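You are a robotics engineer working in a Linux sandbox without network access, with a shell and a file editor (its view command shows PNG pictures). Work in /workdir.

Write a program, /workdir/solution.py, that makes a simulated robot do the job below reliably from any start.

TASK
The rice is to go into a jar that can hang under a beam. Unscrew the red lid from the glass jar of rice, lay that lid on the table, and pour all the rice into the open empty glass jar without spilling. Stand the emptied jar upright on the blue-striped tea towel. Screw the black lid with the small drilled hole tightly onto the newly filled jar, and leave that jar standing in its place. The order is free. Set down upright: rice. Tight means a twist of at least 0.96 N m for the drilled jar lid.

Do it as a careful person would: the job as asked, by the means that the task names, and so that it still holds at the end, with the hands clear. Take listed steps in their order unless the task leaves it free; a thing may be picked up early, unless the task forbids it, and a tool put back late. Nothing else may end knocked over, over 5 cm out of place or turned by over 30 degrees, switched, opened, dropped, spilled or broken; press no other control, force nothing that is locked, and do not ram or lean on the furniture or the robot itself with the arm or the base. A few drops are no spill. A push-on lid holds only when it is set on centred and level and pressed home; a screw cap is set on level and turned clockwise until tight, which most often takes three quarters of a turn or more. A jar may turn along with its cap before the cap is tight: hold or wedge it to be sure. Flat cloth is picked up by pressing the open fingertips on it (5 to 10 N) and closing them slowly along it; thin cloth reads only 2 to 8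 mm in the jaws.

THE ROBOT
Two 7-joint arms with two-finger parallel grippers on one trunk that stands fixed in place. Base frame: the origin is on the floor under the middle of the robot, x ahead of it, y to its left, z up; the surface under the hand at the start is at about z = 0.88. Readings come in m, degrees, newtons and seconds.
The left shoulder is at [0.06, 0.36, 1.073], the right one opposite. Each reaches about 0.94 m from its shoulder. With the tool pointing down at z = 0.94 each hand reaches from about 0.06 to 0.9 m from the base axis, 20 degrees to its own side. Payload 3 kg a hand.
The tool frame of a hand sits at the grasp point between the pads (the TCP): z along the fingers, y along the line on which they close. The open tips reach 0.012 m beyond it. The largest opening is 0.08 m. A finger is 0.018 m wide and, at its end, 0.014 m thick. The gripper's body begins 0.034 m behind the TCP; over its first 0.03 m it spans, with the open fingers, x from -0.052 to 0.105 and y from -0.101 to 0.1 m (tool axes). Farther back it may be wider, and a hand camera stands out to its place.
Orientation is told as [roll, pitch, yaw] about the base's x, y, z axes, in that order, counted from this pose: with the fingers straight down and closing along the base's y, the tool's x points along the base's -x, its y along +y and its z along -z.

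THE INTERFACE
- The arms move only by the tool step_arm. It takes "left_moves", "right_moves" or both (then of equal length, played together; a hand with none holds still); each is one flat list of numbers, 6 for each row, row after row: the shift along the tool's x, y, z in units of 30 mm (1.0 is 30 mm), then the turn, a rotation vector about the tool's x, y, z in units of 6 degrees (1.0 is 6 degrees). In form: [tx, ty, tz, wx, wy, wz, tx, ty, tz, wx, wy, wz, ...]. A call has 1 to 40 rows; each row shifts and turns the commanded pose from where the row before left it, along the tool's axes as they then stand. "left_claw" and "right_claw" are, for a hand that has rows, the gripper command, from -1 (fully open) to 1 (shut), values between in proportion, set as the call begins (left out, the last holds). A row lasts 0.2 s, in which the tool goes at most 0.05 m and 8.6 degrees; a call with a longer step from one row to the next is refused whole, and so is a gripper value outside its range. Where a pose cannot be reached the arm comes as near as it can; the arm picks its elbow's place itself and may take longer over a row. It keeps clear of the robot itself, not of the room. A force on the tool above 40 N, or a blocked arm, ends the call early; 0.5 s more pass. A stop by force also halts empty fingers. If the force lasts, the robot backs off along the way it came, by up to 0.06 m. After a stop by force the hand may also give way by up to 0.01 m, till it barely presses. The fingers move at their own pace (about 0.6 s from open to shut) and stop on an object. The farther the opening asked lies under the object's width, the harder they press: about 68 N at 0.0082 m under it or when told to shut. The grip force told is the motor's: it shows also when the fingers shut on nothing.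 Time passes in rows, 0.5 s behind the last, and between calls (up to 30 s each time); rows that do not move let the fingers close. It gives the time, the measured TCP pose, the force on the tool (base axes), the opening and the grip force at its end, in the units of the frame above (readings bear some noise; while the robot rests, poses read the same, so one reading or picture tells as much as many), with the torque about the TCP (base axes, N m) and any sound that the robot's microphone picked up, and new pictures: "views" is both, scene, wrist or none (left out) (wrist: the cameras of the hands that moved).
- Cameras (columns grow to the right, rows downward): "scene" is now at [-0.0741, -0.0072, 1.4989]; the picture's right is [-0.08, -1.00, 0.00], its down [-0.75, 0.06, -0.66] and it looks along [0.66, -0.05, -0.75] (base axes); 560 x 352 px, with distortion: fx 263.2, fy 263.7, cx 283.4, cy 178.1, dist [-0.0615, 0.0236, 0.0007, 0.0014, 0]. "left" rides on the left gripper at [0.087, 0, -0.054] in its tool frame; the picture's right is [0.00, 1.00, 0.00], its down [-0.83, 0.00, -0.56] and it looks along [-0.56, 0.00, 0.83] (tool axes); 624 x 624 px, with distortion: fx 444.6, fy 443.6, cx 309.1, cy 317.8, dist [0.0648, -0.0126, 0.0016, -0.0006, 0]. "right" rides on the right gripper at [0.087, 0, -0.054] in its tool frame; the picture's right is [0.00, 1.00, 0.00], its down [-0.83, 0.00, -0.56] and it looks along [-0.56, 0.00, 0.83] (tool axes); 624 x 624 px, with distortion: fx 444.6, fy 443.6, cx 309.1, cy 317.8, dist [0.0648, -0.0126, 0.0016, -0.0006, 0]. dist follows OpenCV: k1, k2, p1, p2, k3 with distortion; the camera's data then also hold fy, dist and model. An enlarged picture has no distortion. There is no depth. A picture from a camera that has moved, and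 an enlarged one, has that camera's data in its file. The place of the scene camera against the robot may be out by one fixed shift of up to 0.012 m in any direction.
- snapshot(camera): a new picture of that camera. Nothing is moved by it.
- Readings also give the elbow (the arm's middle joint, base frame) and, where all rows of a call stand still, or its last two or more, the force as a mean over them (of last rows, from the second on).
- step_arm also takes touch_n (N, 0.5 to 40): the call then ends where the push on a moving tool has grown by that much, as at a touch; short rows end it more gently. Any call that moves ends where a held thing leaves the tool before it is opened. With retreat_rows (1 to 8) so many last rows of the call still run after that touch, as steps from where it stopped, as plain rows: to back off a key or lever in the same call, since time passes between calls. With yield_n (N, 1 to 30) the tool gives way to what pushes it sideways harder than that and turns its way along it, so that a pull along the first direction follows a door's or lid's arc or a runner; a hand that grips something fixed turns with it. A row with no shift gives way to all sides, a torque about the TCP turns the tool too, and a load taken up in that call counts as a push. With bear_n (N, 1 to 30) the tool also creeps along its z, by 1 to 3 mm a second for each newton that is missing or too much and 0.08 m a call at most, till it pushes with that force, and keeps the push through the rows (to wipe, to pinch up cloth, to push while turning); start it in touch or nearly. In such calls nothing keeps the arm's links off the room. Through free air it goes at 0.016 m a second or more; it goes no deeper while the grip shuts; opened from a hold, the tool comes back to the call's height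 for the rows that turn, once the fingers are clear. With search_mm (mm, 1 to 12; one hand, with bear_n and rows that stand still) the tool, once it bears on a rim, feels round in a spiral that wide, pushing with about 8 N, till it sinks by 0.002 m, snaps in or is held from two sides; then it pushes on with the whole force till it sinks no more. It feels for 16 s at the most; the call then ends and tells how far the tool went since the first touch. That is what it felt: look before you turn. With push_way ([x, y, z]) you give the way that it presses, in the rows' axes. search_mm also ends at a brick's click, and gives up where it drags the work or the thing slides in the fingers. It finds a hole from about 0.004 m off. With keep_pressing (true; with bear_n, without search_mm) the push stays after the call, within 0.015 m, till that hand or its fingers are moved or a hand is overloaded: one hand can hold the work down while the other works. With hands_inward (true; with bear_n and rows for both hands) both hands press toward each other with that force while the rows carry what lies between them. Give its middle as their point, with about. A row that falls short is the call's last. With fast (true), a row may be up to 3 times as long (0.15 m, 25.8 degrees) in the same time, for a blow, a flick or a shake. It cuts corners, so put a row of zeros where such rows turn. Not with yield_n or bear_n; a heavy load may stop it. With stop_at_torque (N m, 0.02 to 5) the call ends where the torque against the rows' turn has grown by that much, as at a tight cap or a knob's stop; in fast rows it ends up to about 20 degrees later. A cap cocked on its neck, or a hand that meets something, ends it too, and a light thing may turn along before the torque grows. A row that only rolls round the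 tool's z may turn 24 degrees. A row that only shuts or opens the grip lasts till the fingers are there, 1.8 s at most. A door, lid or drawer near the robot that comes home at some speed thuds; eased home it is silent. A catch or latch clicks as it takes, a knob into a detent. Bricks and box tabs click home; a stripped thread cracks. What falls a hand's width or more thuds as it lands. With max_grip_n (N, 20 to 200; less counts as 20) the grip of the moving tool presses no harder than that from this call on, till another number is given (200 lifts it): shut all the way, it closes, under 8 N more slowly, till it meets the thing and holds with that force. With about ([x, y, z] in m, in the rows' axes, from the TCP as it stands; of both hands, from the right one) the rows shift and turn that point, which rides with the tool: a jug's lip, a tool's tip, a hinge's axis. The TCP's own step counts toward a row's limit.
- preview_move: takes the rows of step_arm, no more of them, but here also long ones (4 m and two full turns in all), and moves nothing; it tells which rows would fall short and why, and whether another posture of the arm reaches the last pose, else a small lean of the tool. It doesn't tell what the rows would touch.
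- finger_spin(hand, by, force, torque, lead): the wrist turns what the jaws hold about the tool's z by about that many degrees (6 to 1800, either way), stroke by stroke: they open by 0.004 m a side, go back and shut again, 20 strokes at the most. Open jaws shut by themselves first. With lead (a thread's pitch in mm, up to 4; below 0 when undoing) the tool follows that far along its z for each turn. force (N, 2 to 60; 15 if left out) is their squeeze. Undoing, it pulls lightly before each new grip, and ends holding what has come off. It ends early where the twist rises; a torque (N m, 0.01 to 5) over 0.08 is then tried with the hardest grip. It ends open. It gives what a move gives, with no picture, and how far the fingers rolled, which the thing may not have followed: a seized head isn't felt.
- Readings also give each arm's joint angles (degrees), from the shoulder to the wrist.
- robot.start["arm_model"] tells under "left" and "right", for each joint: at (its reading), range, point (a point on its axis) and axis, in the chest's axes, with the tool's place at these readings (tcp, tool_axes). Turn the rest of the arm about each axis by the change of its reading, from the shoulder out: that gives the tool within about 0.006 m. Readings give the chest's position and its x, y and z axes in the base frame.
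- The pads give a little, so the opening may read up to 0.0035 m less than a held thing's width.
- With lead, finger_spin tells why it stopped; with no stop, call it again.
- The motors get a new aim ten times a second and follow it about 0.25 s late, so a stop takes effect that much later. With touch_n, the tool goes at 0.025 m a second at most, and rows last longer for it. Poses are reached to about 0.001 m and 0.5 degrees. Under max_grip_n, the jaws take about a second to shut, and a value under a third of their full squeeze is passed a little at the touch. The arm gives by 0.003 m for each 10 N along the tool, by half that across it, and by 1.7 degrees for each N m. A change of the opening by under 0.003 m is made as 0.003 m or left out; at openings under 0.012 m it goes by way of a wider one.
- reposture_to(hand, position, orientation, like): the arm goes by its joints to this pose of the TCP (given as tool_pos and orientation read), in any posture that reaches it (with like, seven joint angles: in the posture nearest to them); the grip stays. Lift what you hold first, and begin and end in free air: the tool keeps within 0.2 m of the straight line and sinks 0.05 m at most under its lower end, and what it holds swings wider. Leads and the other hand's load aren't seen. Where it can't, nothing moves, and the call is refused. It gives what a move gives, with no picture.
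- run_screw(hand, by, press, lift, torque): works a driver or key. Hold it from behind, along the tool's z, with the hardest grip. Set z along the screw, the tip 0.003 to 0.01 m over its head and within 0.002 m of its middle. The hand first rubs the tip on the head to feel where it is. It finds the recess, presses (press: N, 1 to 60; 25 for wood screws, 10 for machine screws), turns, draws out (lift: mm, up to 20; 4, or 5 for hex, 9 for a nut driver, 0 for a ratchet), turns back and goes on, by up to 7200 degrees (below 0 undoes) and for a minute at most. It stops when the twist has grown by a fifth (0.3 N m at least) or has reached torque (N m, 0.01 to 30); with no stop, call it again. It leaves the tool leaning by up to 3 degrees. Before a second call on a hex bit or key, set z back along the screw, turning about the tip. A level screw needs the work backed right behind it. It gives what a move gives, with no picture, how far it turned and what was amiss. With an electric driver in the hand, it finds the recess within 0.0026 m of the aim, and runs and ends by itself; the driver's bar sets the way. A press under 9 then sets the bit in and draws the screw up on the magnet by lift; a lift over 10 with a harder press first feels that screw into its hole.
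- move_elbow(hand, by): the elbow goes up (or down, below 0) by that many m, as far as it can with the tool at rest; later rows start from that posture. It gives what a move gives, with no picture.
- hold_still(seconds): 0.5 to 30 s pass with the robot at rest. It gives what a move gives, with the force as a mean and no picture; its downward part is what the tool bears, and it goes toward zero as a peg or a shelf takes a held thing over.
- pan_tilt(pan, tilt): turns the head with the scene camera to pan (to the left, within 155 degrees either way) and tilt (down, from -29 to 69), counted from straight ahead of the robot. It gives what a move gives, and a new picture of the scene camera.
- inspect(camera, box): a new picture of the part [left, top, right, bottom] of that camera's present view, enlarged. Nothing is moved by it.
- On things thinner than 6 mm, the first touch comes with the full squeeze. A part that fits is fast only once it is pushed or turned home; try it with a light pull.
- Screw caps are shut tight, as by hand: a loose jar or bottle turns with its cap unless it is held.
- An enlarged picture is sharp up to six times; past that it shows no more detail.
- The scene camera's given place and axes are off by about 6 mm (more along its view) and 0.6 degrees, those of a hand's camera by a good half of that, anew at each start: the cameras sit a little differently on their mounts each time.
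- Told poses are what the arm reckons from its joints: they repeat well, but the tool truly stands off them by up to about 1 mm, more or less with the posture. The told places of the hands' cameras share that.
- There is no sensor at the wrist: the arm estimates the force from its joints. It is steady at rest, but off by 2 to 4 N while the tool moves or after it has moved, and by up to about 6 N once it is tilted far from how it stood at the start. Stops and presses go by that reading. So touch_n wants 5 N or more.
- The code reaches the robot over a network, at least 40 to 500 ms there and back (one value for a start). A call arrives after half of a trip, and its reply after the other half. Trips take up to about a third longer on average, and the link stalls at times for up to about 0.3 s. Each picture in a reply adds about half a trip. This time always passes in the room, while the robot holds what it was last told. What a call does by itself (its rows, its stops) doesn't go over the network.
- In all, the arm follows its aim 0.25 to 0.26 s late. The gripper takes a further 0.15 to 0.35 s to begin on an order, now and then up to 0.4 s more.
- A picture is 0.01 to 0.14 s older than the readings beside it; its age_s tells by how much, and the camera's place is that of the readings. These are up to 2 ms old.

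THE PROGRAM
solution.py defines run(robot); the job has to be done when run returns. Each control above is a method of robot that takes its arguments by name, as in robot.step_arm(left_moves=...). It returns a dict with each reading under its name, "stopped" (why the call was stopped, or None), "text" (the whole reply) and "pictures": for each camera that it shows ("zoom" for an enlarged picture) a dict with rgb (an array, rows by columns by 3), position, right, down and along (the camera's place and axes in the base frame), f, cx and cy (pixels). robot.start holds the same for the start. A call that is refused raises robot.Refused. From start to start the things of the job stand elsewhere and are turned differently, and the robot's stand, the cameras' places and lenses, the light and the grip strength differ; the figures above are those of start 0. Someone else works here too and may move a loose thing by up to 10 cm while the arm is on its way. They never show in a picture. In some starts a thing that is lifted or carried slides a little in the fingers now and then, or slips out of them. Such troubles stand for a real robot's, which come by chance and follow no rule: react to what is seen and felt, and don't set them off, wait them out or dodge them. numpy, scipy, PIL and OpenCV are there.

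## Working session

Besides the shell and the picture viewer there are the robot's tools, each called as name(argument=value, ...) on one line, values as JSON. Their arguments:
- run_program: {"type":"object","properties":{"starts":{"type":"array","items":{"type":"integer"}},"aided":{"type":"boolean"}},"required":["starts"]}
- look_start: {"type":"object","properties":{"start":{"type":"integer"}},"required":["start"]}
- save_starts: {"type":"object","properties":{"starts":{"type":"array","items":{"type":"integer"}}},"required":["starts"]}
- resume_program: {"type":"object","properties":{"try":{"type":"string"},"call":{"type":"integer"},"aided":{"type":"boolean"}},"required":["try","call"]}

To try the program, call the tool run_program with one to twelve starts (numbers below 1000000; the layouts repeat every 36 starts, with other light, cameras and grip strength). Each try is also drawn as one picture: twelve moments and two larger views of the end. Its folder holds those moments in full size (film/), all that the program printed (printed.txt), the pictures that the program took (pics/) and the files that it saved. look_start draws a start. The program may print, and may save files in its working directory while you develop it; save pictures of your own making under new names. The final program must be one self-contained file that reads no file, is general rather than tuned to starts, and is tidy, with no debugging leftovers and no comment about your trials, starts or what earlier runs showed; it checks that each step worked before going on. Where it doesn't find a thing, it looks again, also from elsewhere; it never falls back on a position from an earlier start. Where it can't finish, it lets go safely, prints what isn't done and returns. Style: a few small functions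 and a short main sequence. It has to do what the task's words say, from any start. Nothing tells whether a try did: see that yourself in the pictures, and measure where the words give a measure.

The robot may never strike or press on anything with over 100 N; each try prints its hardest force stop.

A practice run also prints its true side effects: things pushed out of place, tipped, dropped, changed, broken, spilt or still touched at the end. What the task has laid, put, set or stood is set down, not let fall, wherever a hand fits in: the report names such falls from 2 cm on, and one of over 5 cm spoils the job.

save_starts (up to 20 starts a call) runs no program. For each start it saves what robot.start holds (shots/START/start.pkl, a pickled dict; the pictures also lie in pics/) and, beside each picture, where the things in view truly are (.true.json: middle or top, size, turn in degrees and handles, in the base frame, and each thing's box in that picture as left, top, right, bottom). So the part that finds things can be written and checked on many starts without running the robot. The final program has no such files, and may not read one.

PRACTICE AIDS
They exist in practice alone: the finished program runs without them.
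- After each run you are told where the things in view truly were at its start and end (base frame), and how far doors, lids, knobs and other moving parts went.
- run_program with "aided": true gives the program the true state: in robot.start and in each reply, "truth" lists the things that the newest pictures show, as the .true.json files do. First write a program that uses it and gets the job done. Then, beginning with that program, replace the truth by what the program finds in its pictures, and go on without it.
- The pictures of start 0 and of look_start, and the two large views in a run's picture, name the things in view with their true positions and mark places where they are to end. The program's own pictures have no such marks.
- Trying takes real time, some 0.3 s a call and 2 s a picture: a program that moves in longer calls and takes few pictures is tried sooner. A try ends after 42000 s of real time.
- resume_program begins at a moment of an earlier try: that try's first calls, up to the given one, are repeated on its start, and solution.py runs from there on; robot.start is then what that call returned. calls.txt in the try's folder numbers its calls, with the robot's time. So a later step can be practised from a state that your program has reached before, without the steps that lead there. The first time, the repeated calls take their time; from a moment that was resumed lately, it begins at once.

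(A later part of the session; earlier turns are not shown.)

```bash
cd /workdir; cat src/5_job.py
```

```text
# ---------------------------------------------------------------- the job

def best(options, what):
    """The cheapest of some tuples that begin with a plan."""
    return first(sorted(options, key=lambda option: option[0].cost), what)


def first(options, what):
    for option in options:
        return option
    raise Trouble(f"there is no clear way to {what}")


class Job:
    """The two arms, the things on the table, and what is done with them."""

    def __init__(self, robot):
        readings = dict(robot.start)
        self.arms = [Arm(robot, hand, readings) for hand in ("left", "right")]
        self.rice_jar = Thing("rice jar", "red", CLOSED_HEIGHT)
        self.new_jar = Thing("second jar", "glass", JAR_HEIGHT)
        self.red_lid = Thing("red lid", "red", LID_HEIGHT)
        self.black_lid = Thing("black lid", "black", LID_HEIGHT)
        self.table = Table([self.rice_jar, self.new_jar, self.red_lid, self.black_lid])
        self.lookouts = itertools.cycle(LOOKOUTS)
        self.new_jar_place = None   # where it belongs, if it had to be moved
        self.holder = None          # the arm that holds a jar from the side
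        self.course = None          # the places that it is to pass over
        self.screwed = 0.0          # degrees that the black lid was turned

    # ---- moving about

    def other(self, arm):
        return self.arms[arm is self.arms[0]]

    def carrier(self, thing):
        return next((arm for arm in self.arms if arm.load is thing), None)

    def room(self, arm, but=(), other_postures=None):
        other = self.other(arm)
        postures = other.posture[None] if other_postures is None else np.array(other_postures)
        return Room(arm.links, self.table, other.links.balls(postures), but)

    def here(self, arm):
        return [Plan([[arm.pose]], [arm.posture])]

    def travel(self, arm, posture):
        if np.abs(arm.posture - posture).max() > 0.12:
            arm.travel(posture, self.room(arm))

    def start_plan(self, arm, plan):
        self.travel(arm, plan.postures[0])
        arm.move(plan.legs[0][0])

    def rest(self, arm):
        """Set down what the hand carries, let go and take it out of the way."""
        if arm.load:
            with contextlib.suppress(Trouble):
                self.carry(arm, self.table.free_spots(arm.pose[:2, 3], 24))
        if arm.load:
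            self.set_down(arm)
        if arm.read("width") < 0.078 or height_of(arm.pose) < 0.2:
            arm.jaws(False)
        if height_of(arm.pose) < 0.2:
            arm.move(*drawing_back(arm.pose))
        self.travel(arm, REST)

    def withdraw(self):
        """Rest both hands, the upper one first."""
        for arm in sorted(self.arms, key=lambda arm: arm.pose[2, 2]):
            for _ in range(ATTEMPTS):
                with contextlib.suppress(Trouble, arm.robot.Refused):
                    self.rest(arm)
                    break

    # ---- looking

    def look(self, arm, thing):
        """Measure a thing in a new picture; return how far it is from where it was thought to be."""
        picture, grid = arm.picture(), level_grid(thing.xy, 0.16, 0.0005)
        apart = self.table.distance_to_things(grid, [thing]) > 0.05
        doubt = arm.camera_doubt
        match, xy = max(locate(picture, grid, thing, raised, apart) for raised in {-doubt, 0, doubt})
        if match < SURE:
            thing.xy = None
            self.table.blind.append(arm.pose)
            raise Trouble(f"the {thing.name} is not where it was")
        shift, thing.xy = np.linalg.norm(xy - thing.xy), np.array(xy)
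        return shift

    def confirm(self, arm, thing, slack=0.012):
        if self.look(arm, thing) > slack:
            raise Trouble(f"the {thing.name} has moved")

    def survey(self):
        """Pictures of the table by each hand, from the side and from another lookout than last time."""
        pictures, lookout = [], next(self.lookouts)
        self.withdraw()
        for arm in self.arms:
            for posture in (lookout, REST):
                self.travel(arm, posture)
                pictures.append(arm.picture())
        return pictures

    def hover(self, thing, arms, plan_for=plan_reach, *details):
        """Bring the hand that has the best plan for a thing over it."""
        options = [(plan, arm) for arm in arms for plan in plan_for(self.room(arm, [thing], [REST]), thing, *details)]
        plan, arm = best(options, f"reach the {thing.name}")
        self.rest(self.other(arm))
        self.start_plan(arm, plan)
        return arm

    def find(self, thing):
        """Search the table for a thing that has no known place, and check each guess from nearby."""
        for _ in LOOKOUTS:
            if thing.xy is None:
                for thing.xy in self.table.guesses(self.survey(), thing):
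                    with contextlib.suppress(Trouble):
                        self.look(self.hover(thing, self.arms), thing)
                        return
                    thing.xy = None
        if thing.xy is None:
            raise Trouble(f"the {thing.name} is not to be found")

    def check(self, thing):
        """Look at a thing from above, and search for it if it is not there."""
        if thing.xy is not None:
            with contextlib.suppress(Trouble):
                self.look(self.hover(thing, self.arms), thing)
        self.find(thing)

    def looks_plain(self, thing):
        return is_plain(self.hover(thing, self.arms).picture(), thing)

    def is_capped(self, jar, lid):
        """Whether the lid is on the jar; one that slipped from the hand may have come to lie there."""
        self.find(jar)
        if lid.fell and lid.xy is None and self.looks_plain(jar):
            jar.colour, jar.top = lid.colour, CLOSED_HEIGHT
        return jar.colour == lid.colour

    def calibrate(self, arm, thing):
        """Find how far the hand camera is off: that error turns with the hand, the thing does not."""
        self.confirm(self.hover(thing, [arm], plan_looking_round), thing, 0.02)
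        poses, pictures = looking_round(arm.pose), []
        for pose in poses:
            arm.move(pose, turn=8)
            pictures.append(arm.picture())
        arm.camera_error, arm.camera_doubt = arm.camera_error + camera_error(pictures, poses, thing), 0

    # ---- handling

    def pick(self, arm, thing, grip):
        """Take a thing by its top, from the hand's place over it."""
        self.confirm(arm, thing)
        goal = from_above(thing.xy, grip.height, heading_of(arm.pose[:3, 0]))
        arm.move(at_height(goal, thing.top + 0.04), at_height(goal, thing.top + 0.03))
        arm.move(goal, reach=0.004, touch_n=8)
        if height_of(arm.pose) > grip.height + 0.003:
            raise Trouble(f"the fingers did not get round the {thing.name}")
        arm.jaws(True)
        arm.load, arm.grip, thing.xy = thing, grip, None

    def carry(self, arm, spots):
        """Bring the hand's load over one of the spots, an early one in the list if it can."""
        plans = (plan for i in range(0, len(spots), 8)
                 for plan in plan_set_down(self.here(arm), self.room(arm), spots[i:i + 8], arm.grip))
        arm.move(*first(plans, f"set the {arm.load.name} down").legs[1])

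    def set_down(self, arm):
        arm.touch_down(arm.grip.height)
        arm.load.xy = (arm.pose @ [0, 0, HOLD_SHORT, 1])[:2]
        arm.jaws(False)
        arm.move(*drawing_back(arm.pose))

    def shift(self, thing, grip, spots):
        """Carry a thing by its top to one of the spots."""
        arm = self.hover(thing, self.arms, plan_shift, grip, spots)
        self.pick(arm, thing, grip)
        self.carry(arm, spots)
        self.set_down(arm)
        self.check(thing)

    def turn_over(self, lid):
        """Pass a lid to the other hand, which takes it by its far face and lays it down."""
        giver = self.hover(lid, self.arms, plan_pick, BY_EDGE)
        taker, spots = self.other(giver), self.table.free_spots(EASY_PLACE, 6, [lid])
        offer, take = first(((offer, take) for offer in plan_offer(self.room(giver, [lid]), spots)
                             for take in plan_take(self.room(taker, [lid], offer.postures), offer.legs[0][0])),
                            f"turn the {lid.name} over")
        self.pick(giver, lid, BY_EDGE)
        giver.move(at_height(giver.pose, LOOK_HEIGHT))
        self.start_plan(giver, offer)
        self.start_plan(taker, take)
        taker.move(*take.legs[1], reach=0.005)
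        taker.jaws(True)
        giver.jaws(False)
        taker.load, taker.grip, lid.xy = lid, BY_EDGE, taker.pose[:2, 3]
        self.set_down(self.hover(lid, [taker], plan_pick, BY_EDGE))
        self.check(lid)

    def plan_hold(self, jar):
        """Ways to hold a jar for all that is still to be done with it: (plan, holder, the other hand's plan)."""
        found = []
        for holder, twister in (self.arms, self.arms[::-1]):
            room = self.room(holder, [jar], [REST])
            holds = plan_grasp(room, jar.xy)
            tops = {id(hold.postures[1]): plan_reach(self.room(twister, [jar], hold.postures[1:2]), jar, TWISTING,
                                                     [heading_of(hold.legs[0][0][:3, 2])]) for hold in holds}
            holds = [hold for hold in holds if tops[id(hold.postures[1])]]
            if jar is self.rice_jar:
                holds = plan_set_down(plan_pour(holds, room, self.new_jar.xy), room, self.table.towel_spots(), BY_SIDE)
            for hold in holds[:12]:
                top = tops[id(hold.postures[1])][0]
                found.append((Plan(hold.legs, hold.postures, hold.cost + top.cost), holder, top))
        return found

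    def ease(self, jar, xy):
        """How many good ways there would be to hold a jar at xy."""
        place, jar.xy = jar.xy, xy
        found = self.plan_hold(jar)
        jar.xy = place
        return sum(np.exp(-plan.cost / 10) for plan, _, _ in found)

    def relocate(self, jar):
        """Carry a jar to the free place where it is easiest to hold."""
        if jar is self.new_jar and self.new_jar_place is None:
            self.new_jar_place = jar.xy
        spots = [spot for spot in self.table.free_spots(EASY_PLACE, 8, [jar]) if np.linalg.norm(spot - jar.xy) > 0.03]
        self.shift(jar, BY_NECK, sorted(spots, key=lambda spot: -self.ease(jar, spot))[:1])

    def bring_in_reach(self, jar):
        """The best way to hold a jar; if there is none, it is first carried to a better place."""
        found = self.plan_hold(jar)
        if not found:
            self.relocate(jar)
        return best(found or self.plan_hold(jar), f"hold the {jar.name}")

    def hold(self, jar):
        """Take a jar from the side while the other hand watches it from above."""
        self.find(jar)
        hold, holder, top = self.bring_in_reach(jar)
        twister, heading = self.other(holder), heading_of(hold.legs[0][0][:3, 2])
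        self.rest(twister)
        self.start_plan(holder, hold)
        self.confirm(holder, jar)
        holder.move(hold.legs[1][0])
        self.start_plan(twister, top)
        self.confirm(twister, jar)
        holder.move(from_side(jar.xy, heading, back=0.05), from_side(jar.xy, heading), reach=0.01)
        holder.jaws(True)
        self.confirm(twister, jar)
        self.holder, self.course = holder, holder.links.balls(np.array(hold.postures))[:, FOREARM:, :2]
        return twister, heading

    def regrip(self, arm, jar, heading):
        """Take a jar's lid afresh."""
        arm.jaws(False)
        arm.move(from_above(jar.xy, max(LID_GRIP, height_of(arm.pose)), heading), turn=8)
        arm.move(from_above(jar.xy, LID_GRIP, heading), reach=0.005)
        arm.jaws(True)
        if arm.read("width") < 2 * LID_RADIUS - 0.003:
            raise Trouble(f"there is no lid on the {jar.name}")

    def unscrew(self, jar, lid):
        """Turn a lid stroke by stroke until a light pull lifts it off."""
        twister, heading = self.hold(jar)
        twister.move(from_above(jar.xy, jar.top + 0.03, heading - STROKE))
        for stroke in range(10):
            self.regrip(twister, jar, heading - STROKE)
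            twister.step([[0, 0, 0, 0, 0, -STROKE / 42]] * 14)
            if stroke and not twister.move(shifted(twister.pose, 0.012 * UP), reach=0.003, touch_n=8) and twister.holds:
                jar.colour, jar.top, twister.load, twister.grip = "glass", JAR_HEIGHT, lid, BY_EDGE
                return twister.move(at_height(twister.pose, OVER_JARS))
        raise Trouble(f"the {lid.name} does not come off")

    def lay_down(self, lid):
        """Lay a lid where the side hand is not going to pass; one that fell is picked up and laid anew."""
        arm = self.carrier(lid)
        if arm:
            spots = self.table.free_spots(arm.links.points[0, :2], 40)
            self.carry(arm, sorted(spots, key=lambda spot: np.linalg.norm(self.course - spot, axis=-1).min() < 0.11))
            self.set_down(arm)
            arm.move(at_height(arm.pose, lid.top + LOOK_HEIGHT))
            self.confirm(arm, lid)
        else:
            self.find(lid)
            self.shift(lid, BY_EDGE, self.table.free_spots(lid.xy, 6, [lid]))

    def cap(self, jar, lid):
        """Fetch a lid and let it sink over a jar's neck."""
        arm = self.hover(lid, self.arms, plan_fetch, jar)
        self.pick(arm, lid, BY_EDGE)
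        arm.move(*first(plan_cap(self.here(arm), self.room(arm, [jar]), jar), f"bring the {lid.name}").legs[1])
        self.confirm(arm, jar, 0.03)
        arm.move(placed(arm.pose, jar.xy, jar.top + 0.03, 0))
        arm.touch_down(LID_GRIP)
        if height_of(arm.pose) > SEATED:
            arm.seat()
        if height_of(arm.pose) > SEATED:
            arm.move(at_height(arm.pose, OVER_JARS))
            raise Trouble(f"the {lid.name} does not sink over the neck")
        arm.jaws(False)
        jar.colour, jar.top = lid.colour, CLOSED_HEIGHT
        arm.move(at_height(arm.pose, jar.top + LOOK_HEIGHT))
        self.look(arm, jar)

    def plan_watched_pours(self, holder):
        """Yield plans to pour from the held jar, each with one for the free hand to watch the second jar."""
        target, room = self.new_jar, self.room(holder, [self.rice_jar])
        pours = plan_pour(self.here(holder), room, target.xy)
        for pour in plan_set_down(pours, room, self.table.towel_spots(), BY_SIDE):
            postures = [pour.postures[1][None]]
            for pose in pour.legs[2][:len(TILTS)]:
                postures.append(holder.links.follow(postures[-1], pose[None], 4)[0])
            blockers = holder.links.balls(postures[LAST_LOOK], BY_SIDE.balls)[0]
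            for view in plan_watch(self.room(self.other(holder), other_postures=np.vstack(postures)), target, blockers):
                yield pour, view

    def tip(self, holder, view, width):
        """Empty the held jar into the one beside it, aiming anew at each tilt, and right it again."""
        beside, place, slip = holder.pose, self.new_jar.xy, np.eye(4)
        try:
            holder.move(*tipping(beside, place, TILTS[:LAST_LOOK]), turn=4)
            self.start_plan(self.other(holder), view)
            self.confirm(self.other(holder), self.new_jar, 0.009)
            for stage in range(LAST_LOOK, len(TILTS)):
                slip = slip_of(holder, slip, holder.read("width") > width + 0.001)
                holder.grip = BY_SIDE._replace(height=HOLD_HEIGHT + max(slip[0, 3], 0))
                if stage == LAST_LOOK and slip[0, 3] > 0.018:
                    raise Trouble("the rice jar has slid too far in the hand")
                holder.move(*tipping(beside, place, TILTS[stage - 1:stage + 1]) @ slip, turn=1.2)
            holder.call("hold_still", seconds=1.5)
        finally:
            tilt = np.degrees(np.arccos(holder.pose[2, 0]))
            holder.move(*tipping(beside, place, [at for at in TILTS[:0:-1] if at < tilt] + [0]) @ slip)

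    # ---- the steps

    def look_round(self):
        """Find the things, map the table, and calibrate the hand cameras on the lids."""
        pictures, things = self.survey(), [self.rice_jar, self.black_lid, self.new_jar]
        for thing in things:
            thing.xy = next(self.table.guesses(pictures, thing))
        self.table.see_towel(pictures)
        if self.table.towel.max() < 0.07:
            raise Trouble("the towel is not to be found")
        self.table.see_clutter(pictures)
        for thing in things[:2]:
            self.check(thing)
        for arm in self.arms:
            shoulder = arm.links.points[0, :2]
            self.calibrate(arm, min(things[:2], key=lambda thing: abs(np.linalg.norm(thing.xy - shoulder) - 0.45)))
        self.check(self.new_jar)

    def open_jar(self):
        """Take the red lid off, once the second jar stands where it can be worked on, and lay it down."""
        if self.is_capped(self.rice_jar, self.red_lid):
            self.find(self.new_jar)
            if not all(plan_reach(self.room(arm, other_postures=[REST]), self.new_jar) for arm in self.arms):
                self.bring_in_reach(self.new_jar)
            self.unscrew(self.rice_jar, self.red_lid)
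        self.lay_down(self.red_lid)

    def pour(self):
        """Empty the rice jar into the second jar while the free hand watches."""
        jar, target = self.rice_jar, self.new_jar
        self.find(target)
        if not (self.holder and self.holder.holds):
            self.hold(jar)
        holder, watcher = self.holder, self.other(self.holder)
        self.rest(watcher)
        plan, view = next(self.plan_watched_pours(holder), (None, None))
        if plan is None:
            self.withdraw()
            self.relocate(jar)
            raise Trouble("there was no clear way to pour from that place")
        holder.load, holder.grip, jar.xy = jar, BY_SIDE, None
        width = holder.read("width")
        holder.move(*plan.legs[1])
        self.tip(holder, view, width)
        if not shows_rice(watcher.picture(), target.xy):
            self.table.blind.append(watcher.pose)
            raise Trouble("no rice shows in the second jar")

    def stand_on_towel(self):
        """Set the emptied jar down on the towel, and see that it stands there."""
        jar, holder = self.rice_jar, self.carrier(self.rice_jar)
        if holder:
            self.rest(self.other(holder))
            self.carry(holder, self.table.towel_spots())
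            self.set_down(holder)
            self.check(jar)
        else:
            self.table.see_towel(self.survey())
            self.find(jar)
            self.shift(jar, BY_NECK, self.table.towel_spots())
        self.table.see_towel([arm.picture() for arm in self.arms])
        if not self.table.on_towel(jar.xy):
            raise Trouble("the emptied jar is not on the towel")

    def set_lid_on(self):
        """Set the black lid on the filled jar, turning it over first if it fell on its back."""
        jar, lid = self.new_jar, self.black_lid
        if not self.is_capped(jar, lid):
            self.find(lid)
            if lid.fell and not self.looks_plain(lid):
                self.turn_over(lid)
            self.cap(jar, lid)

    def tighten(self):
        """Screw the black lid down until one of the hands feels it tight."""
        jar = self.new_jar
        twister, heading = self.hold(jar)
        twister.move(from_above(jar.xy, jar.top + 0.03, heading + STROKE))
        for stroke in range(9):
            self.regrip(twister, jar, heading + STROKE)
            if stroke == 4:
                twister.seat()
            start, slack = twister.pose, self.holder.read("wrist_torque")[2]
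            stopped = twister.step([[0, 0, 0, 0, 0, STROKE / 84]] * 28, bear_n=8, stop_at_torque=TIGHT)
            self.screwed += np.degrees(spin_between(twister.pose, start)[2])
            if self.screwed > 75 and (stopped or abs(self.holder.read("wrist_torque")[2] - slack) > 1.15):
                return self.withdraw()
        raise Trouble("the black lid does not get tight")

    def put_back(self):
        """See that the closed jar stands in its place, and take the hands clear."""
        self.check(self.new_jar)
        if self.new_jar_place is not None:
            self.shift(self.new_jar, BY_NECK, [self.new_jar_place])
        self.withdraw()


def run(robot):
    warnings.filterwarnings("ignore", message="Gimbal lock")
    job = Job(robot)
    steps = [("finding the things", job.look_round),
             ("unscrewing the red lid and laying it down", job.open_jar),
             ("pouring the rice", job.pour),
             ("standing the emptied jar on the towel", job.stand_on_towel),
             ("setting the black lid on", job.set_lid_on),
             ("tightening the black lid", job.tighten),
             ("leaving the filled jar in its place", job.put_back)]
    for index, (name, step) in enumerate(steps):
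        for _ in range(ATTEMPTS):
            try:
                step()
                break
            except (Trouble, robot.Refused) as trouble:
                print(f"While {name}: {trouble}.")
                job.withdraw()
        else:
            print("Not done:", "; ".join(name for name, _ in steps[index:]))
            return
    print("Done.")
```

```bash
cd /workdir; cat src/2_kin.py; cat dev/exp_flip.py; cat dev/build.sh; cat dev/wrap.py; cat dev/left.py
```

```text
# ---------------------------------------------------------------- arm model

CAMERA = (0.087, 0, -0.054)
# Balls (x, y, z, radius) in the tool frame that cover the hand, and a jar held in it.
HAND = np.array(
    [(0, y, z, 0.03) for y in (-0.072, -0.025, 0.025, 0.072) for z in (-0.062, -0.092)]
    + [(0, y, z, 0.012) for y in (-0.047, 0.047) for z in (0, -0.02)]
    + [(0, 0, z, 0.046) for z in (-0.15, -0.2, -0.245)]
    + [(-0.027, 0, -0.076, 0.025), (0, -0.055, -0.125, 0.035), (0, 0.06, -0.125, 0.025),
       (0.094, 0, -0.064, 0.021), (0.055, 0, -0.068, 0.015)])
NOTHING = np.zeros((0, 4))
# Ways to hold a thing: the TCP's height while it stands on the table, and the balls that cover it.
Grip = namedtuple("Grip", "height balls")
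BY_SIDE = Grip(HOLD_HEIGHT, np.array([(x, 0, HOLD_SHORT, JAR_RADIUS) for x in (-0.035, 0, 0.035)]))
BY_NECK = Grip(0.117, np.array([(0, 0, z, JAR_RADIUS) for z in (0.02, 0.055, 0.09)]))
BY_EDGE = Grip(LOWEST, np.array([(x, 0, 0.003, 0.012) for x in (-0.025, 0.025)]))


class Linkage:
    """Kinematics of one arm, for many postures (rows of seven angles, radians) at once."""

    def __init__(self, model, chest):
        self.zero, self.limits = np.radians(model["at"]), np.radians(model["range"]).T
        self.points = np.add(model["point"], chest)
        self.axes = model["axis"] / np.linalg.norm(model["axis"], axis=1, keepdims=True)
        self.tool = make_pose(np.add(model["tcp"], chest), *np.array(model["tool_axes"])[::2])

    def forward(self, postures):
        """The tool poses, and a point and the axis of each joint."""
        frame, points, axes = np.tile(np.eye(4), (len(postures), 1, 1)), [], []
        for point, axis, angle in zip(self.points, self.axes, (postures - self.zero).T):
            points.append(frame[:, :3, :3] @ point + frame[:, :3, 3])
            axes.append(frame[:, :3, :3] @ axis)
            joint = np.tile(np.eye(4), (len(postures), 1, 1))
            joint[:, :3, :3] = Rotation.from_rotvec(np.outer(angle, axis)).as_matrix()
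            joint[:, :3, 3] = point - joint[:, :3, :3] @ point
            frame = frame @ joint
        return frame @ self.tool, np.stack(points, 1), np.stack(axes, 1)

    def follow(self, postures, goals, rounds):
        """Go to the goal poses by the least joint motion, as the arm does; and which got there."""
        for _ in range(rounds):
            poses, points, axes = self.forward(postures)
            miss = np.hstack([(goals - poses)[:, :3, 3], 0.3 * spin_between(poses, goals)])
            rates = np.concatenate([np.cross(axes, poses[:, None, :3, 3] - points), 0.3 * axes], 2)
            damped = rates.transpose(0, 2, 1) @ rates + 1e-4 * np.eye(6)
            change = (rates @ np.linalg.solve(damped, miss[..., None]))[..., 0]
            change /= np.maximum(1, np.abs(change).max(1, keepdims=True) / 0.4)
            postures = np.clip(postures + change, *self.limits)
        return postures, np.abs(miss).max(1) < 0.002

    def balls(self, postures, load=NOTHING):
        """Balls (x, y, z, radius) that cover the arm, from the shoulder out, and its load."""
        poses, points, axes = self.forward(postures)
        shoulder, upper, elbow, wrist = (points[:, joint] for joint in (1, 2, 3, 5))
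        forearm = axes[:, 4] * np.sum(axes[:, 4] * (elbow - wrist), 1, keepdims=True)
        links = [(shoulder + k * axes[:, 1], 0.07) for k in (-0.065, 0, 0.065)]
        links += [(shoulder + k * (upper - shoulder), 0.07) for k in (0.25, 0.5, 0.75, 1)]
        links += [(elbow + k * axes[:, 3], 0.068) for k in (-0.05, 0.05)]
        links += [(wrist + k * forearm, 0.065) for k in (0.9, 0.7, 0.5)]
        links += [(wrist + k * forearm - 0.075 * axes[:, 5], 0.055) for k in (0.4, 0.2, 0)]
        links += [(wrist, 0.06)]
        arm = np.stack([np.column_stack([centre, np.full(len(centre), r)]) for centre, r in links], 1)
        hand = np.tile(np.vstack([HAND, load]), (len(postures), 1, 1))
        hand[..., :3] = hand[..., :3] @ poses[:, :3, :3].transpose(0, 2, 1) + poses[:, None, :3, 3]
        return np.concatenate([arm, hand], 1)


class Arm:
    """One arm with its gripper and camera."""

    def __init__(self, robot, hand, readings):
        self.robot, self.hand, self.readings = robot, hand, readings
        self.links = Linkage(readings["arm_model"][hand], readings["chest position"])
        self.camera_error = np.zeros(3)     # along the tool's axes
        self.camera_doubt = 0.008           # how far it may still be off along z
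        self.load = self.grip = None        # the thing that it carries, and how

    def read(self, name):
        return np.array(self.readings[f"{self.hand}_{name}"])

    @property
    def pose(self):
        axes = Rotation.from_euler("xyz", self.read("orientation"), degrees=True).as_matrix()
        return make_pose(self.read("tool_pos"), -axes[:, 0], -axes[:, 2])

    @property
    def posture(self):
        return np.radians(self.read("joint angles"))

    @property
    def holds(self):
        """Whether the jaws are shut on something as wide as a jar or a lid."""
        return 0.055 < self.read("width") < 0.075

    def call(self, control, **arguments):
        """Run a control; return whether it ended at the touch or torque that was asked for."""
        reply = getattr(self.robot, control)(**arguments)
        self.readings.update(reply)
        stop = reply["stopped"] or ("out of reach" if "out of reach" in reply["text"] else "")
        if self.load and (not self.holds or "left the tool" in stop):
            lost, self.load = self.load, None
            lost.fell = True
            raise Trouble(f"the {lost.name} slipped out of the hand")
        if stop and "asked" not in stop:
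            raise Trouble(f"the {self.hand} arm did not get through: {stop}")
        return bool(stop)

    def step(self, rows, **options):
        return any(self.call("step_arm", **{f"{self.hand}_moves": np.ravel(rows[i:i + 40]).tolist()}, **options)
                   for i in range(0, len(rows), 40))

    def move(self, *goals, reach=0.02, turn=5, **options):
        """Go straight from pose to pose, by at most reach m and turn degrees a row."""
        poses = [self.pose]
        for goal in goals:
            poses += [blend(poses[-1], goal, share) for share in shares(poses[-1], goal, reach, turn)]
        changes = np.linalg.inv(poses[:-1]) @ poses[1:]
        turns = Rotation.from_matrix(changes[:, :3, :3]).as_rotvec(degrees=True)
        return self.step(np.hstack([changes[:, :3, 3] / 0.03, turns / 6]), **options)

    def jaws(self, shut):
        if not shut:
            self.load = None
        self.step(np.zeros((5, 6)), **{f"{self.hand}_claw": 1 if shut else -1})
        if shut and not self.holds:
            raise Trouble(f"the {self.hand} hand shut on nothing")

    def seat(self):
        """Feel round with the lid in the jaws till it sinks over the jar's neck."""
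        with contextlib.suppress(Trouble):
            self.step(np.zeros((5, 6)), bear_n=10, search_mm=5)

    def touch_down(self, height):
        """Sink until something stops the hand; a stop well over the expected TCP height has to come twice."""
        last_stop = np.inf
        while self.move(at_height(self.pose, max(height - 0.03, LOWEST)), reach=0.002, touch_n=6):
            stop = height_of(self.pose)
            if stop < height + 0.006 or stop > last_stop - 0.0015:
                return
            last_stop = stop
            self.move(shifted(self.pose, 0.004 * UP))
        if height > LOWEST:
            raise Trouble(f"the {self.hand} hand felt nothing under it")

    def travel(self, goal, room):
        """Go by the joints to a posture, straight or by way of a higher one, whichever is clearest."""
        here, middle = self.posture, (self.posture + goal) / 2
        vias = [middle + np.radians([0, -lean, 0, -lean, 0, 0, 0]) for lean in (0, 12, 25)] + [REST, *LOOKOUTS]
        via = min(vias, key=lambda via: room.risk(np.vstack([np.linspace(here, via, 15), np.linspace(via, goal, 15)])))
        for first, last in ((here, via), (via, goal)):
            for posture in np.linspace(first, last, int(np.abs(last - first).max() / 0.8) + 2)[1:]:
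                poses = self.links.forward(np.linspace(self.posture, posture, 5)[1:])[0]
                angles = Rotation.from_matrix(poses[-1, :3, :3] * [-1, 1, -1]).as_euler("xyz", degrees=True)
                try:
                    self.call("reposture_to", hand=self.hand, position=poses[-1, :3, 3].tolist(),
                              orientation=angles.tolist(), like=np.degrees(posture).tolist())
                except self.robot.Refused:
                    self.move(*poses)

    def picture(self):
        picture = self.robot.snapshot(camera=self.hand)["pictures"][self.hand]
        return {**picture, "rgb": picture["rgb"].astype(np.float32),
                "position": picture["position"] - self.pose[:3, :3] @ self.camera_error}



_run2=run
def run(robot):
    import pickle,glob,json
    robot.start.setdefault('arm_model', pickle.load(open('/workdir/shots/28/start.pkl','rb'))['arm_model'])
    ns={}; exec(open('/workdir/dev/data.py').read(),globals())
    def setup(J):
        P=[load(f) for f in sorted(glob.glob('/workdir/runs/035_start100/pics/*.png')) if 'scene' not in f and '/000' not in f][:4]
        J.rice_jar.xy,J.new_jar.xy,J.black_lid.xy=np.array([.608,-.266]),np.array([.4502,-.0665]),np.array([.3535,.1283])
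        J.table.see_towel(P); J.table.see_clutter(P)
        J.rice_jar.xy=np.array([.507,.3875]); J.rice_jar.colour='glass'; J.rice_jar.top=JAR_HEIGHT; J.red_lid.xy=np.array([.7711,-.4292]); J.black_lid.xy=None; J.black_lid.fell=True
        for a,e in zip(J.arms,([.7171,2.4912,0],[-.2591,-6.69,2])): a.camera_error=np.array(e)/1e3; a.camera_doubt=0
    Job.look_round=setup
    for n in('open_jar','pour','stand_on_towel'): setattr(Job,n,lambda J:None)
    _run2(robot)
#!/bin/sh
cd /workdir; cat src/*.py > solution.py; [ "$1" = dev ] && cat dev/wrap.py >> solution.py; python3 -m py_compile solution.py && wc -l solution.py


# ---- dev harness (never in the final file)
import time as _time, traceback as _tb
_run=run
class _Spy:
    def __init__(s,r): s._r=r; s.start=r.start; s.Refused=r.Refused; s.T={}; s.K={}; s.n=0; s.t=0; s.f=open('log.txt','w'); s.j=open('calls.jsonl','w'); s.note(r.start,'start',{})
    def log(s,*a): print(s.n,'t=%.0f'%s.t,*a,file=s.f,flush=True)
    def dump(s,name,k,o): print(__import__('json').dumps(dict(n=s.n,name=name,args=k,**{a:b for a,b in o.items() if a not in('pictures','arm_model')}),default=lambda x:np.asarray(x).tolist()),file=s.j,flush=True)
    def note(s,o,name,k):
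        s.t=o.get('t',s.t); s.o=o
        for t in o.get('truth',[]) or []:
            if 'jar' in t['name'] or 'towel' in t['name']:
                old=s.T.get(t['name']); s.T[t['name']]=t
                if old and (np.abs(np.subtract(old['centre'],t['centre'])).max()>.0025 or abs(old.get('tilt',0)-t.get('tilt',0))>2):
                    rel=''
                    for a in _J.arms if _J else []:
                        if a.hand+'_tool_pos' in o:
                            R=Rotation.from_euler('xyz',o[a.hand+'_orientation'],degrees=True).as_matrix()*[-1,1,-1]; d=R.T@(np.array(t['centre'])-o[a.hand+'_tool_pos'])
                            if np.linalg.norm(d)<.09: rel+=f' in {a.hand} {np.round(d*1e3).astype(int)}'
                    key=np.array([int(x) for x in __import__('re').findall(r'-?\d+',rel)][:3] or [99]*3); last=s.K.get(t['name']); s.K[t['name']]=key
                    if not rel or last is None or np.abs(key-last).max()>1 : s.log('   moved',t['name'],t['centre'],'tilt',t.get('tilt'),rel or 'FREE (was %s)'%old['centre'])
        if name=='step_arm' and ('stop_at_torque' in k or 'touch_n' in k or 'bear_n' in k or o['stopped']):
            h='left' if 'left_moves' in k else 'right'; g='right' if h=='left' else 'left'; L=s.T.get('drilled jar lid',{}); J=s.T.get('jam jar',{})
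            s.log('  ',h,{a:b for a,b in k.items() if 'moves' not in a},o[h+'_tool_pos'],'F',o[h+'_contact_force'],'Tz',o[h+'_wrist_torque'][2],o[g+'_wrist_torque'][2],'w',o[h+'_width'],'g',o[h+'_grip_force'],(o['stopped'] or '')[20:110],*(('lid',L.get('yaw'),L.get('centre'),'jar',J.get('yaw')) if 'bear_n' in k else ()))
    def __getattr__(s,name):
        def f(**k):
            try: o=getattr(s._r,name)(**k)
            except s.Refused as e: s.log('REFUSED',name,str(e)[:200]); s.dump(name,k,{'refused':str(e)}); raise
            s.n+=1; s.dump(name,k,o); s.note(o,name,k); return o
        return f
_J=None
_NAMES={'rice jar':'rice jar','second jar':'jam jar','red lid':'jar lid','black lid':'drilled jar lid'}
def run(robot):
    S=_Spy(robot); np.set_printoptions(precision=4,suppress=True,linewidth=200)
    def trace(cls,name):
        f=getattr(cls,name)
        def g(self,*a,**k):
            global _J
            if cls is Job: _J=self
            t0=_time.time()
            if name not in('look','plan_hold'): S.log(name,*[getattr(x,'name',None) or getattr(x,'hand','') for x in a])
            try: r=f(self,*a,**k)
            except Trouble as e: S.log('  !!',name,e,'%.2f'%_peak[-1] if name=='look' else ''); raise
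            if name=='look':
                T=S.T.get(_NAMES[a[1].name]); S.log('  look',a[0].hand,a[1].name,a[1].xy,'shift %.1f'%(r*1e3),'match %.2f'%max(_peak[-(3 if a[0].camera_doubt else 1):]),'err',T and np.round((a[1].xy-T['centre'][:2])*1e3,1),'tool',T and np.round((a[1].xy-T['centre'][:2])@a[0].pose[:2,:2]*1e3,1))
            if name=='plan_hold': S.log('  plan_hold',a[0].name,a[0].xy,len(r),[(x[1].hand,round(heading_of(x[0].legs[0][0][:3,2])),round(x[0].cost,1)) for x in sorted(r,key=lambda x:x[0].cost)[:2]],'%.0fs'%(_time.time()-t0))
            if name=='calibrate': S.log('  camera_error',a[0].camera_error*1e3)
            return r
        setattr(cls,name,g)
    global peak
    _peak=[0]; _p=peak
    def peak(g,s):
        r=_p(g,s); _peak.append(r[1]); return r
    global slip_of
    _rh=slip_of
    def slip_of(arm,last,w):
        r=_rh(arm,last,w); T=S.T.get('rice jar'); ht=np.degrees(np.arccos(arm.pose[2,0]))
        S.log('  slip','%.0f,%.1f'%(r[0,3]*1e3,heading_of(r[:3,0])),'at %.0f'%ht,'true',T and '%.0f,%.0f'%(-(np.linalg.inv(arm.pose)@[*T['centre'],1])[0]*1e3,T['tilt']-ht),'w',arm.read('width')); return r
    if not hasattr(Job,'_t'):
        Job._t=1
        for n in 'look plan_hold relocate calibrate pick carry set_down shift check hold survey look_round turn_over is_capped unscrew lay_down cap open_jar pour stand_on_towel set_lid_on tighten put_back withdraw'.split():
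            if hasattr(Job,n): trace(Job,n)
    try: _run(S)
    except Exception: S.log(_tb.format_exc()); print(_tb.format_exc()[-600:])
"""crop of the emptied jar on the towel for each run given"""
import sys,json,glob,os,re,numpy as np
from PIL import Image,ImageDraw
ims=[]
for run in sys.argv[1:]:
    log=open(f'runs/{run}/log.txt').read()
    C=[json.loads(l) for l in open(f'runs/{run}/calls.jsonl')]
    pics=sorted(glob.glob(f'runs/{run}/pics/*_left.png')+glob.glob(f'runs/{run}/pics/*_right.png'))
    pics=[p for p in pics if not os.path.basename(p).startswith('000')]
    snaps=[c for c in C if c['name']=='snapshot']
    m=re.search(r'stand_on_towel.*?\n(\d+) t=\d+ +look \w+ rice jar \[ *(\S+) +([^\s\]]+)',log,re.S)
    if not m: continue
    i=[c['n'] for c in snaps].index(int(m[1])); p=pics[i]; d=json.load(open(p[:-4]+'.json'))
    d=d.get('camera',d) if isinstance(d.get('camera'),dict) else d
    r=np.array([float(m[2]),float(m[3]),.91])-d['position']; u=d['cx']+d['f']*(r@d['right'])/(r@d['along']); v=d['cy']+d['f']*(r@d['down'])/(r@d['along'])
    im=Image.open(p).convert('RGB').crop((int(u-100),int(v-60),int(u+100),int(v+140))).resize((440,440),Image.LANCZOS); ImageDraw.Draw(im).text((3,3),run,fill='yellow'); ims.append(im)
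n=min(4,len(ims)); o=Image.new('RGB',(440*n,440*((len(ims)+n-1)//n)))
for i,m in enumerate(ims): o.paste(m,(i%n*440,i//n*440))
o.save('dev/v.png')
```

```bash
cd /workdir; cat src/4_plan.py; ls runs | tail -12; grep -n -i "hold_still" runs/039_start111/calls.txt; sed -n 135,165p runs/039_start111/calls.txt | cut -c1-200
```

```text
# ---------------------------------------------------------------- planning

FOREARM = 9     # the first ball beyond the elbow
MAST = np.array([(-0.15, 0, z, 0.1) for z in np.arange(1.0, 1.6, 0.1)])
ARM_BASES = np.array([(0.06, y, z, 0.095) for y in (-0.36, 0.36) for z in (0.87, 0.97, 1.07)])
ARM_MARGINS = np.r_[[0.025] * (FOREARM + 7), [0] * len(HAND)]    # the robot keeps these to itself
TWISTING = [(0.002, STROKE), (0.002, -STROKE), (0.04, -STROKE)]


class Room:
    """All that one arm has to keep clear of: the table, what stands on it, and the other arm's balls."""

    def __init__(self, links, table, other, but=()):
        self.links, self.table, self.things = links, table, table.standing(but)
        self.robot = np.vstack([MAST, ARM_BASES, *(other + np.outer(ARM_MARGINS, [0, 0, 0, 1]))])

    def without(self, thing):
        room = copy.copy(self)
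        room.things = [other for other in self.things if other is not thing]
        return room

    def gaps(self, postures, load=NOTHING):
        """The free space round each ball of the forearm, the hand and its load."""
        balls = self.links.balls(postures, load)[:, FOREARM:]
        centres = balls[..., :3]
        gaps = np.minimum(centres[..., 2] - TABLE + 0.012, self.table.clutter_gap(centres))
        for thing in self.things:
            beside = np.linalg.norm(centres[..., :2] - thing.xy, axis=-1) - JAR_RADIUS
            gaps = np.minimum(gaps, np.maximum(beside, centres[..., 2] - TABLE - thing.top) - 0.005)
        apart = cdist(centres.reshape(-1, 3), self.robot[:, :3]) - self.robot[:, 3]
        return np.minimum(gaps, apart.min(1).reshape(gaps.shape)) - balls[..., 3]

    def risk(self, postures):
        """How near things and how long a way through these postures is."""
        if np.any((postures < self.links.limits[0]) | (postures > self.links.limits[1])):
            return np.inf
        length = np.linalg.norm(np.diff(postures, axis=0), axis=1).sum()
        return np.exp(-self.gaps(postures).min(0) / 0.02).sum() + 0.1 * length


@dataclass
class Plan:
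    """Legs of tool poses for one arm, with the posture at the end of each."""
    legs: list
    postures: list
    cost: float = 0.0


def begin(room, poses):
    """Plans that start at one of these poses, in the various postures that reach it."""
    if not poses:
        return []
    seeds = np.radians([(a, b, 0, 110, c, 110, d) for a, b in ((-40, 30), (20, -20), (20, 30), (80, 0))
                        for c in (-90, 0, 90) for d in (-140, 40)])
    goals = np.repeat(poses, len(seeds), axis=0)
    postures, reached = room.links.follow(np.tile(seeds, (len(poses), 1)), goals, 25)
    clear = reached & (room.gaps(postures).min(1) > 0)
    return [Plan([[goal]], [posture]) for goal, posture in zip(goals[clear], postures[clear])]


def extend(plans, choices, room, load=NOTHING, keep=60):
    """Add each leg of choices(last pose) to each plan; return those that are clear, the best first."""
    tries = [(plan, leg) for plan in plans for leg in choices(plan.legs[-1][-1])]
    if not tries:
        return []
    keys = np.array([[plan.legs[-1][-1], *leg] for plan, leg in tries])
    postures, costs = np.array([plan.postures[-1] for plan, _ in tries]), np.array([plan.cost for plan, _ in tries])
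    gaps, spare = room.gaps(postures, load), np.full(postures.shape, np.inf)
    floor = np.minimum(gaps - 0.001, 0)     # what starts too near may come no nearer
    live, (low, high) = np.arange(len(tries)), room.links.limits
    for first, last in zip(keys.swapaxes(0, 1), keys.swapaxes(0, 1)[1:]):
        for share in shares(first, last, 0.035, 10):
            moved, reached = room.links.follow(postures[live], blend(first[live], last[live], share), 3)
            costs[live] += 0.5 * np.linalg.norm(moved - postures[live], axis=1)
            postures[live] = moved
            gaps[live] = np.minimum(gaps[live], room.gaps(moved, load))
            spare[live] = np.minimum(spare[live], np.minimum(moved - low, high - moved))
            live = live[reached & np.all(gaps[live] > floor[live], axis=1) & (spare[live].min(1) > 0.05)]
            if not len(live):
                return []
    costs += np.exp(-gaps / 0.02).sum(1) + 4 * np.exp(-spare / 0.15).sum(1)
    costs += 10 * np.linalg.norm(np.diff(keys[..., :3, 3], axis=1), axis=-1).sum(1)
    costs += sum(20 * (unlike(keys, pose).min(1) < 1) for pose in room.table.blind)
    distinct = {}
    for i in live[np.argsort(costs[live])]:
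        plan, leg = tries[i]
        longer = Plan(plan.legs + [leg], plan.postures + [postures[i]], costs[i])
        distinct.setdefault(tuple(np.round(postures[i] / 0.3)), longer)
    return list(distinct.values())[:keep]


def plan_grasp(room, xy):
    """Plans for taking a jar from the side: come down behind it, then forward."""
    def approach(pose):
        heading = heading_of(pose[:3, 2])
        return [[from_side(xy, heading, back=STANDOFF), from_side(xy, heading)]]

    poses = [from_side(xy, heading, 0.16, STANDOFF) for heading in range(0, 360, 15)]
    return extend(begin(room, poses), approach, room)


def plan_reach(room, thing, stops=((LOOK_HEIGHT, 0),), headings=range(0, 360, 30)):
    """Plans for looking at a thing from above and going on through stops (height over it, turn)."""
    plans = begin(room, [from_above(thing.xy, thing.top + LOOK_HEIGHT, heading) for heading in headings])
    return extend(plans, lambda pose: [[placed(pose, thing.xy, thing.top + up, turn) for up, turn in stops]], room)


def plan_looking_round(room, thing):
    return extend(plan_reach(room, thing), lambda pose: [looking_round(pose)], room)


def plan_pick(room, thing, grip):
    return plan_reach(room, thing, [(grip.height - thing.top, 0)])


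def plan_set_down(plans, room, spots, grip):
    """Add two legs: carry the load over one of the spots, and set it down and draw back."""
    def carry(pose):
        return [way for spot in spots for turn in range(-90, 91, 30)
                for way in ways(pose, placed(pose, spot, grip.height + CARRY_LIFT, turn))]

    def leave(pose):
        down = at_height(pose, grip.height)
        return [[down, *drawing_back(down)]]

    return extend(extend(plans[:30], carry, room, grip.balls, keep=200), leave, room)


def plan_shift(room, thing, grip, spots):
    return plan_set_down(plan_pick(room, thing, grip), room, spots, grip)


def plan_pour(plans, room, xy):
    """Add two legs: carry the held jar beside the one at xy, and tip it over that one and back."""
    def carry(pose):
        return [way for turn in range(-90, 91, 30) for side in (-1, 1)
                for way in ways(pose, pouring(xy, heading_of(pose[:3, 2]) + turn, side, 0))]

    def tip(pose):
        return [tipping(pose, xy, TILTS + TILTS[-2::-1])]

    return extend(extend(plans, carry, room, BY_SIDE.balls, keep=300), tip, room)


def plan_cap(plans, room, jar):
    """Add two legs: carry the held lid to where the hand camera measures a jar, and sink onto that."""
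    def carry(pose):
        return [way for turn in range(-90, 91, 30)
                for way in ways(pose, placed(pose, jar.xy, jar.top + LOOK_HEIGHT, turn))]

    return extend(extend(plans[:30], carry, room, BY_EDGE.balls), lambda pose: [[at_height(pose, LID_GRIP)]], room)


def plan_fetch(room, lid, jar):
    return plan_cap(plan_pick(room, lid, BY_EDGE), room.without(jar), jar)


def plan_offer(room, spots):
    """Plans that start with the hand level over one of the spots, and draw it back."""
    poses = [from_side(spot, heading, 0.12) @ make_pose([0, 0, 0], towards(roll), UP)
             for spot in spots for heading in range(0, 360, 45) for roll in (-45, 45)]
    return extend(begin(room, poses), lambda pose: [[advanced(pose, -STANDOFF)]], room)


def plan_take(room, offer):
    """Plans for taking a lid by its far face from a hand at the offer pose."""
    poses = [offer @ make_pose([0, 0, 2 * LOWEST - LID_HEIGHT + STANDOFF], towards(turn), -UP) for turn in (-90, 90)]
    return extend(begin(room, poses), lambda pose: [[advanced(pose, STANDOFF)]], room)


def plan_watch(room, thing, blockers):
    """Plans that start where the hand camera sees most of a thing's top past the blocking balls."""
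    edge = rim_points(thing.xy, thing.top, 12)

    def shown(pose):
        sight = np.linspace(edge, np.tile((pose @ [*CAMERA, 1])[:3], (len(edge), 1)), 20)
        return np.all(np.linalg.norm(sight[:, :, None] - blockers[:, :3], axis=-1) > blockers[:, 3], axis=(0, 2)).mean()

    poses = [from_above(thing.xy + out * towards(heading)[:2], thing.top + height, heading)
             for heading in range(0, 360, 20)
             for height, out in ((0.15, 0.06), (0.15, 0.14), (0.25, 0.1), (0.25, 0.22), (0.25, 0.33))]
    plans = begin(room, poses)
    for plan in plans:
        plan.cost = 20 * (1 - shown(plan.legs[0][0])) + 4 * np.linalg.norm(plan.legs[0][0][:3, 3] - edge.mean(0))
    return extend([plan for plan in plans if plan.cost < 9], lambda pose: [[pose]], room)


035_start99
036_start100
037_start100
038_start100
039_start108
039_start109
039_start110
039_start111
039_start112
039_start113
039_start114
039_start115
154:154 267.2 s hold_still
135 233.8 s step_arm
136 235.5 s reposture_to
137 237.5 s reposture_to
138 238.3 s step_arm
139 238.4 s snapshot
140 238.8 s snapshot
141 242.5 s step_arm
142 242.6 s snapshot
143 246.3 s step_arm
144 246.4 s snapshot
145 250.1 s step_arm
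146 250.2 s snapshot
147 253.9 s step_arm
148 253.9 s snapshot
149 257.6 s step_arm
150 257.7 s snapshot
151 261.4 s step_arm
152 261.5 s snapshot
153 265.2 s step_arm
154 267.2 s hold_still
155 275.2 s step_arm
156 275.3 s snapshot
157 277.3 s reposture_to
158 278.9 s reposture_to
159 287.6 s step_arm
160 288.6 s step_arm
161 294.0 s step_arm
162 295.7 s step_arm
163 298.7 s step_arm
164 300.7 s reposture_to
165 302.1 s reposture_to
```

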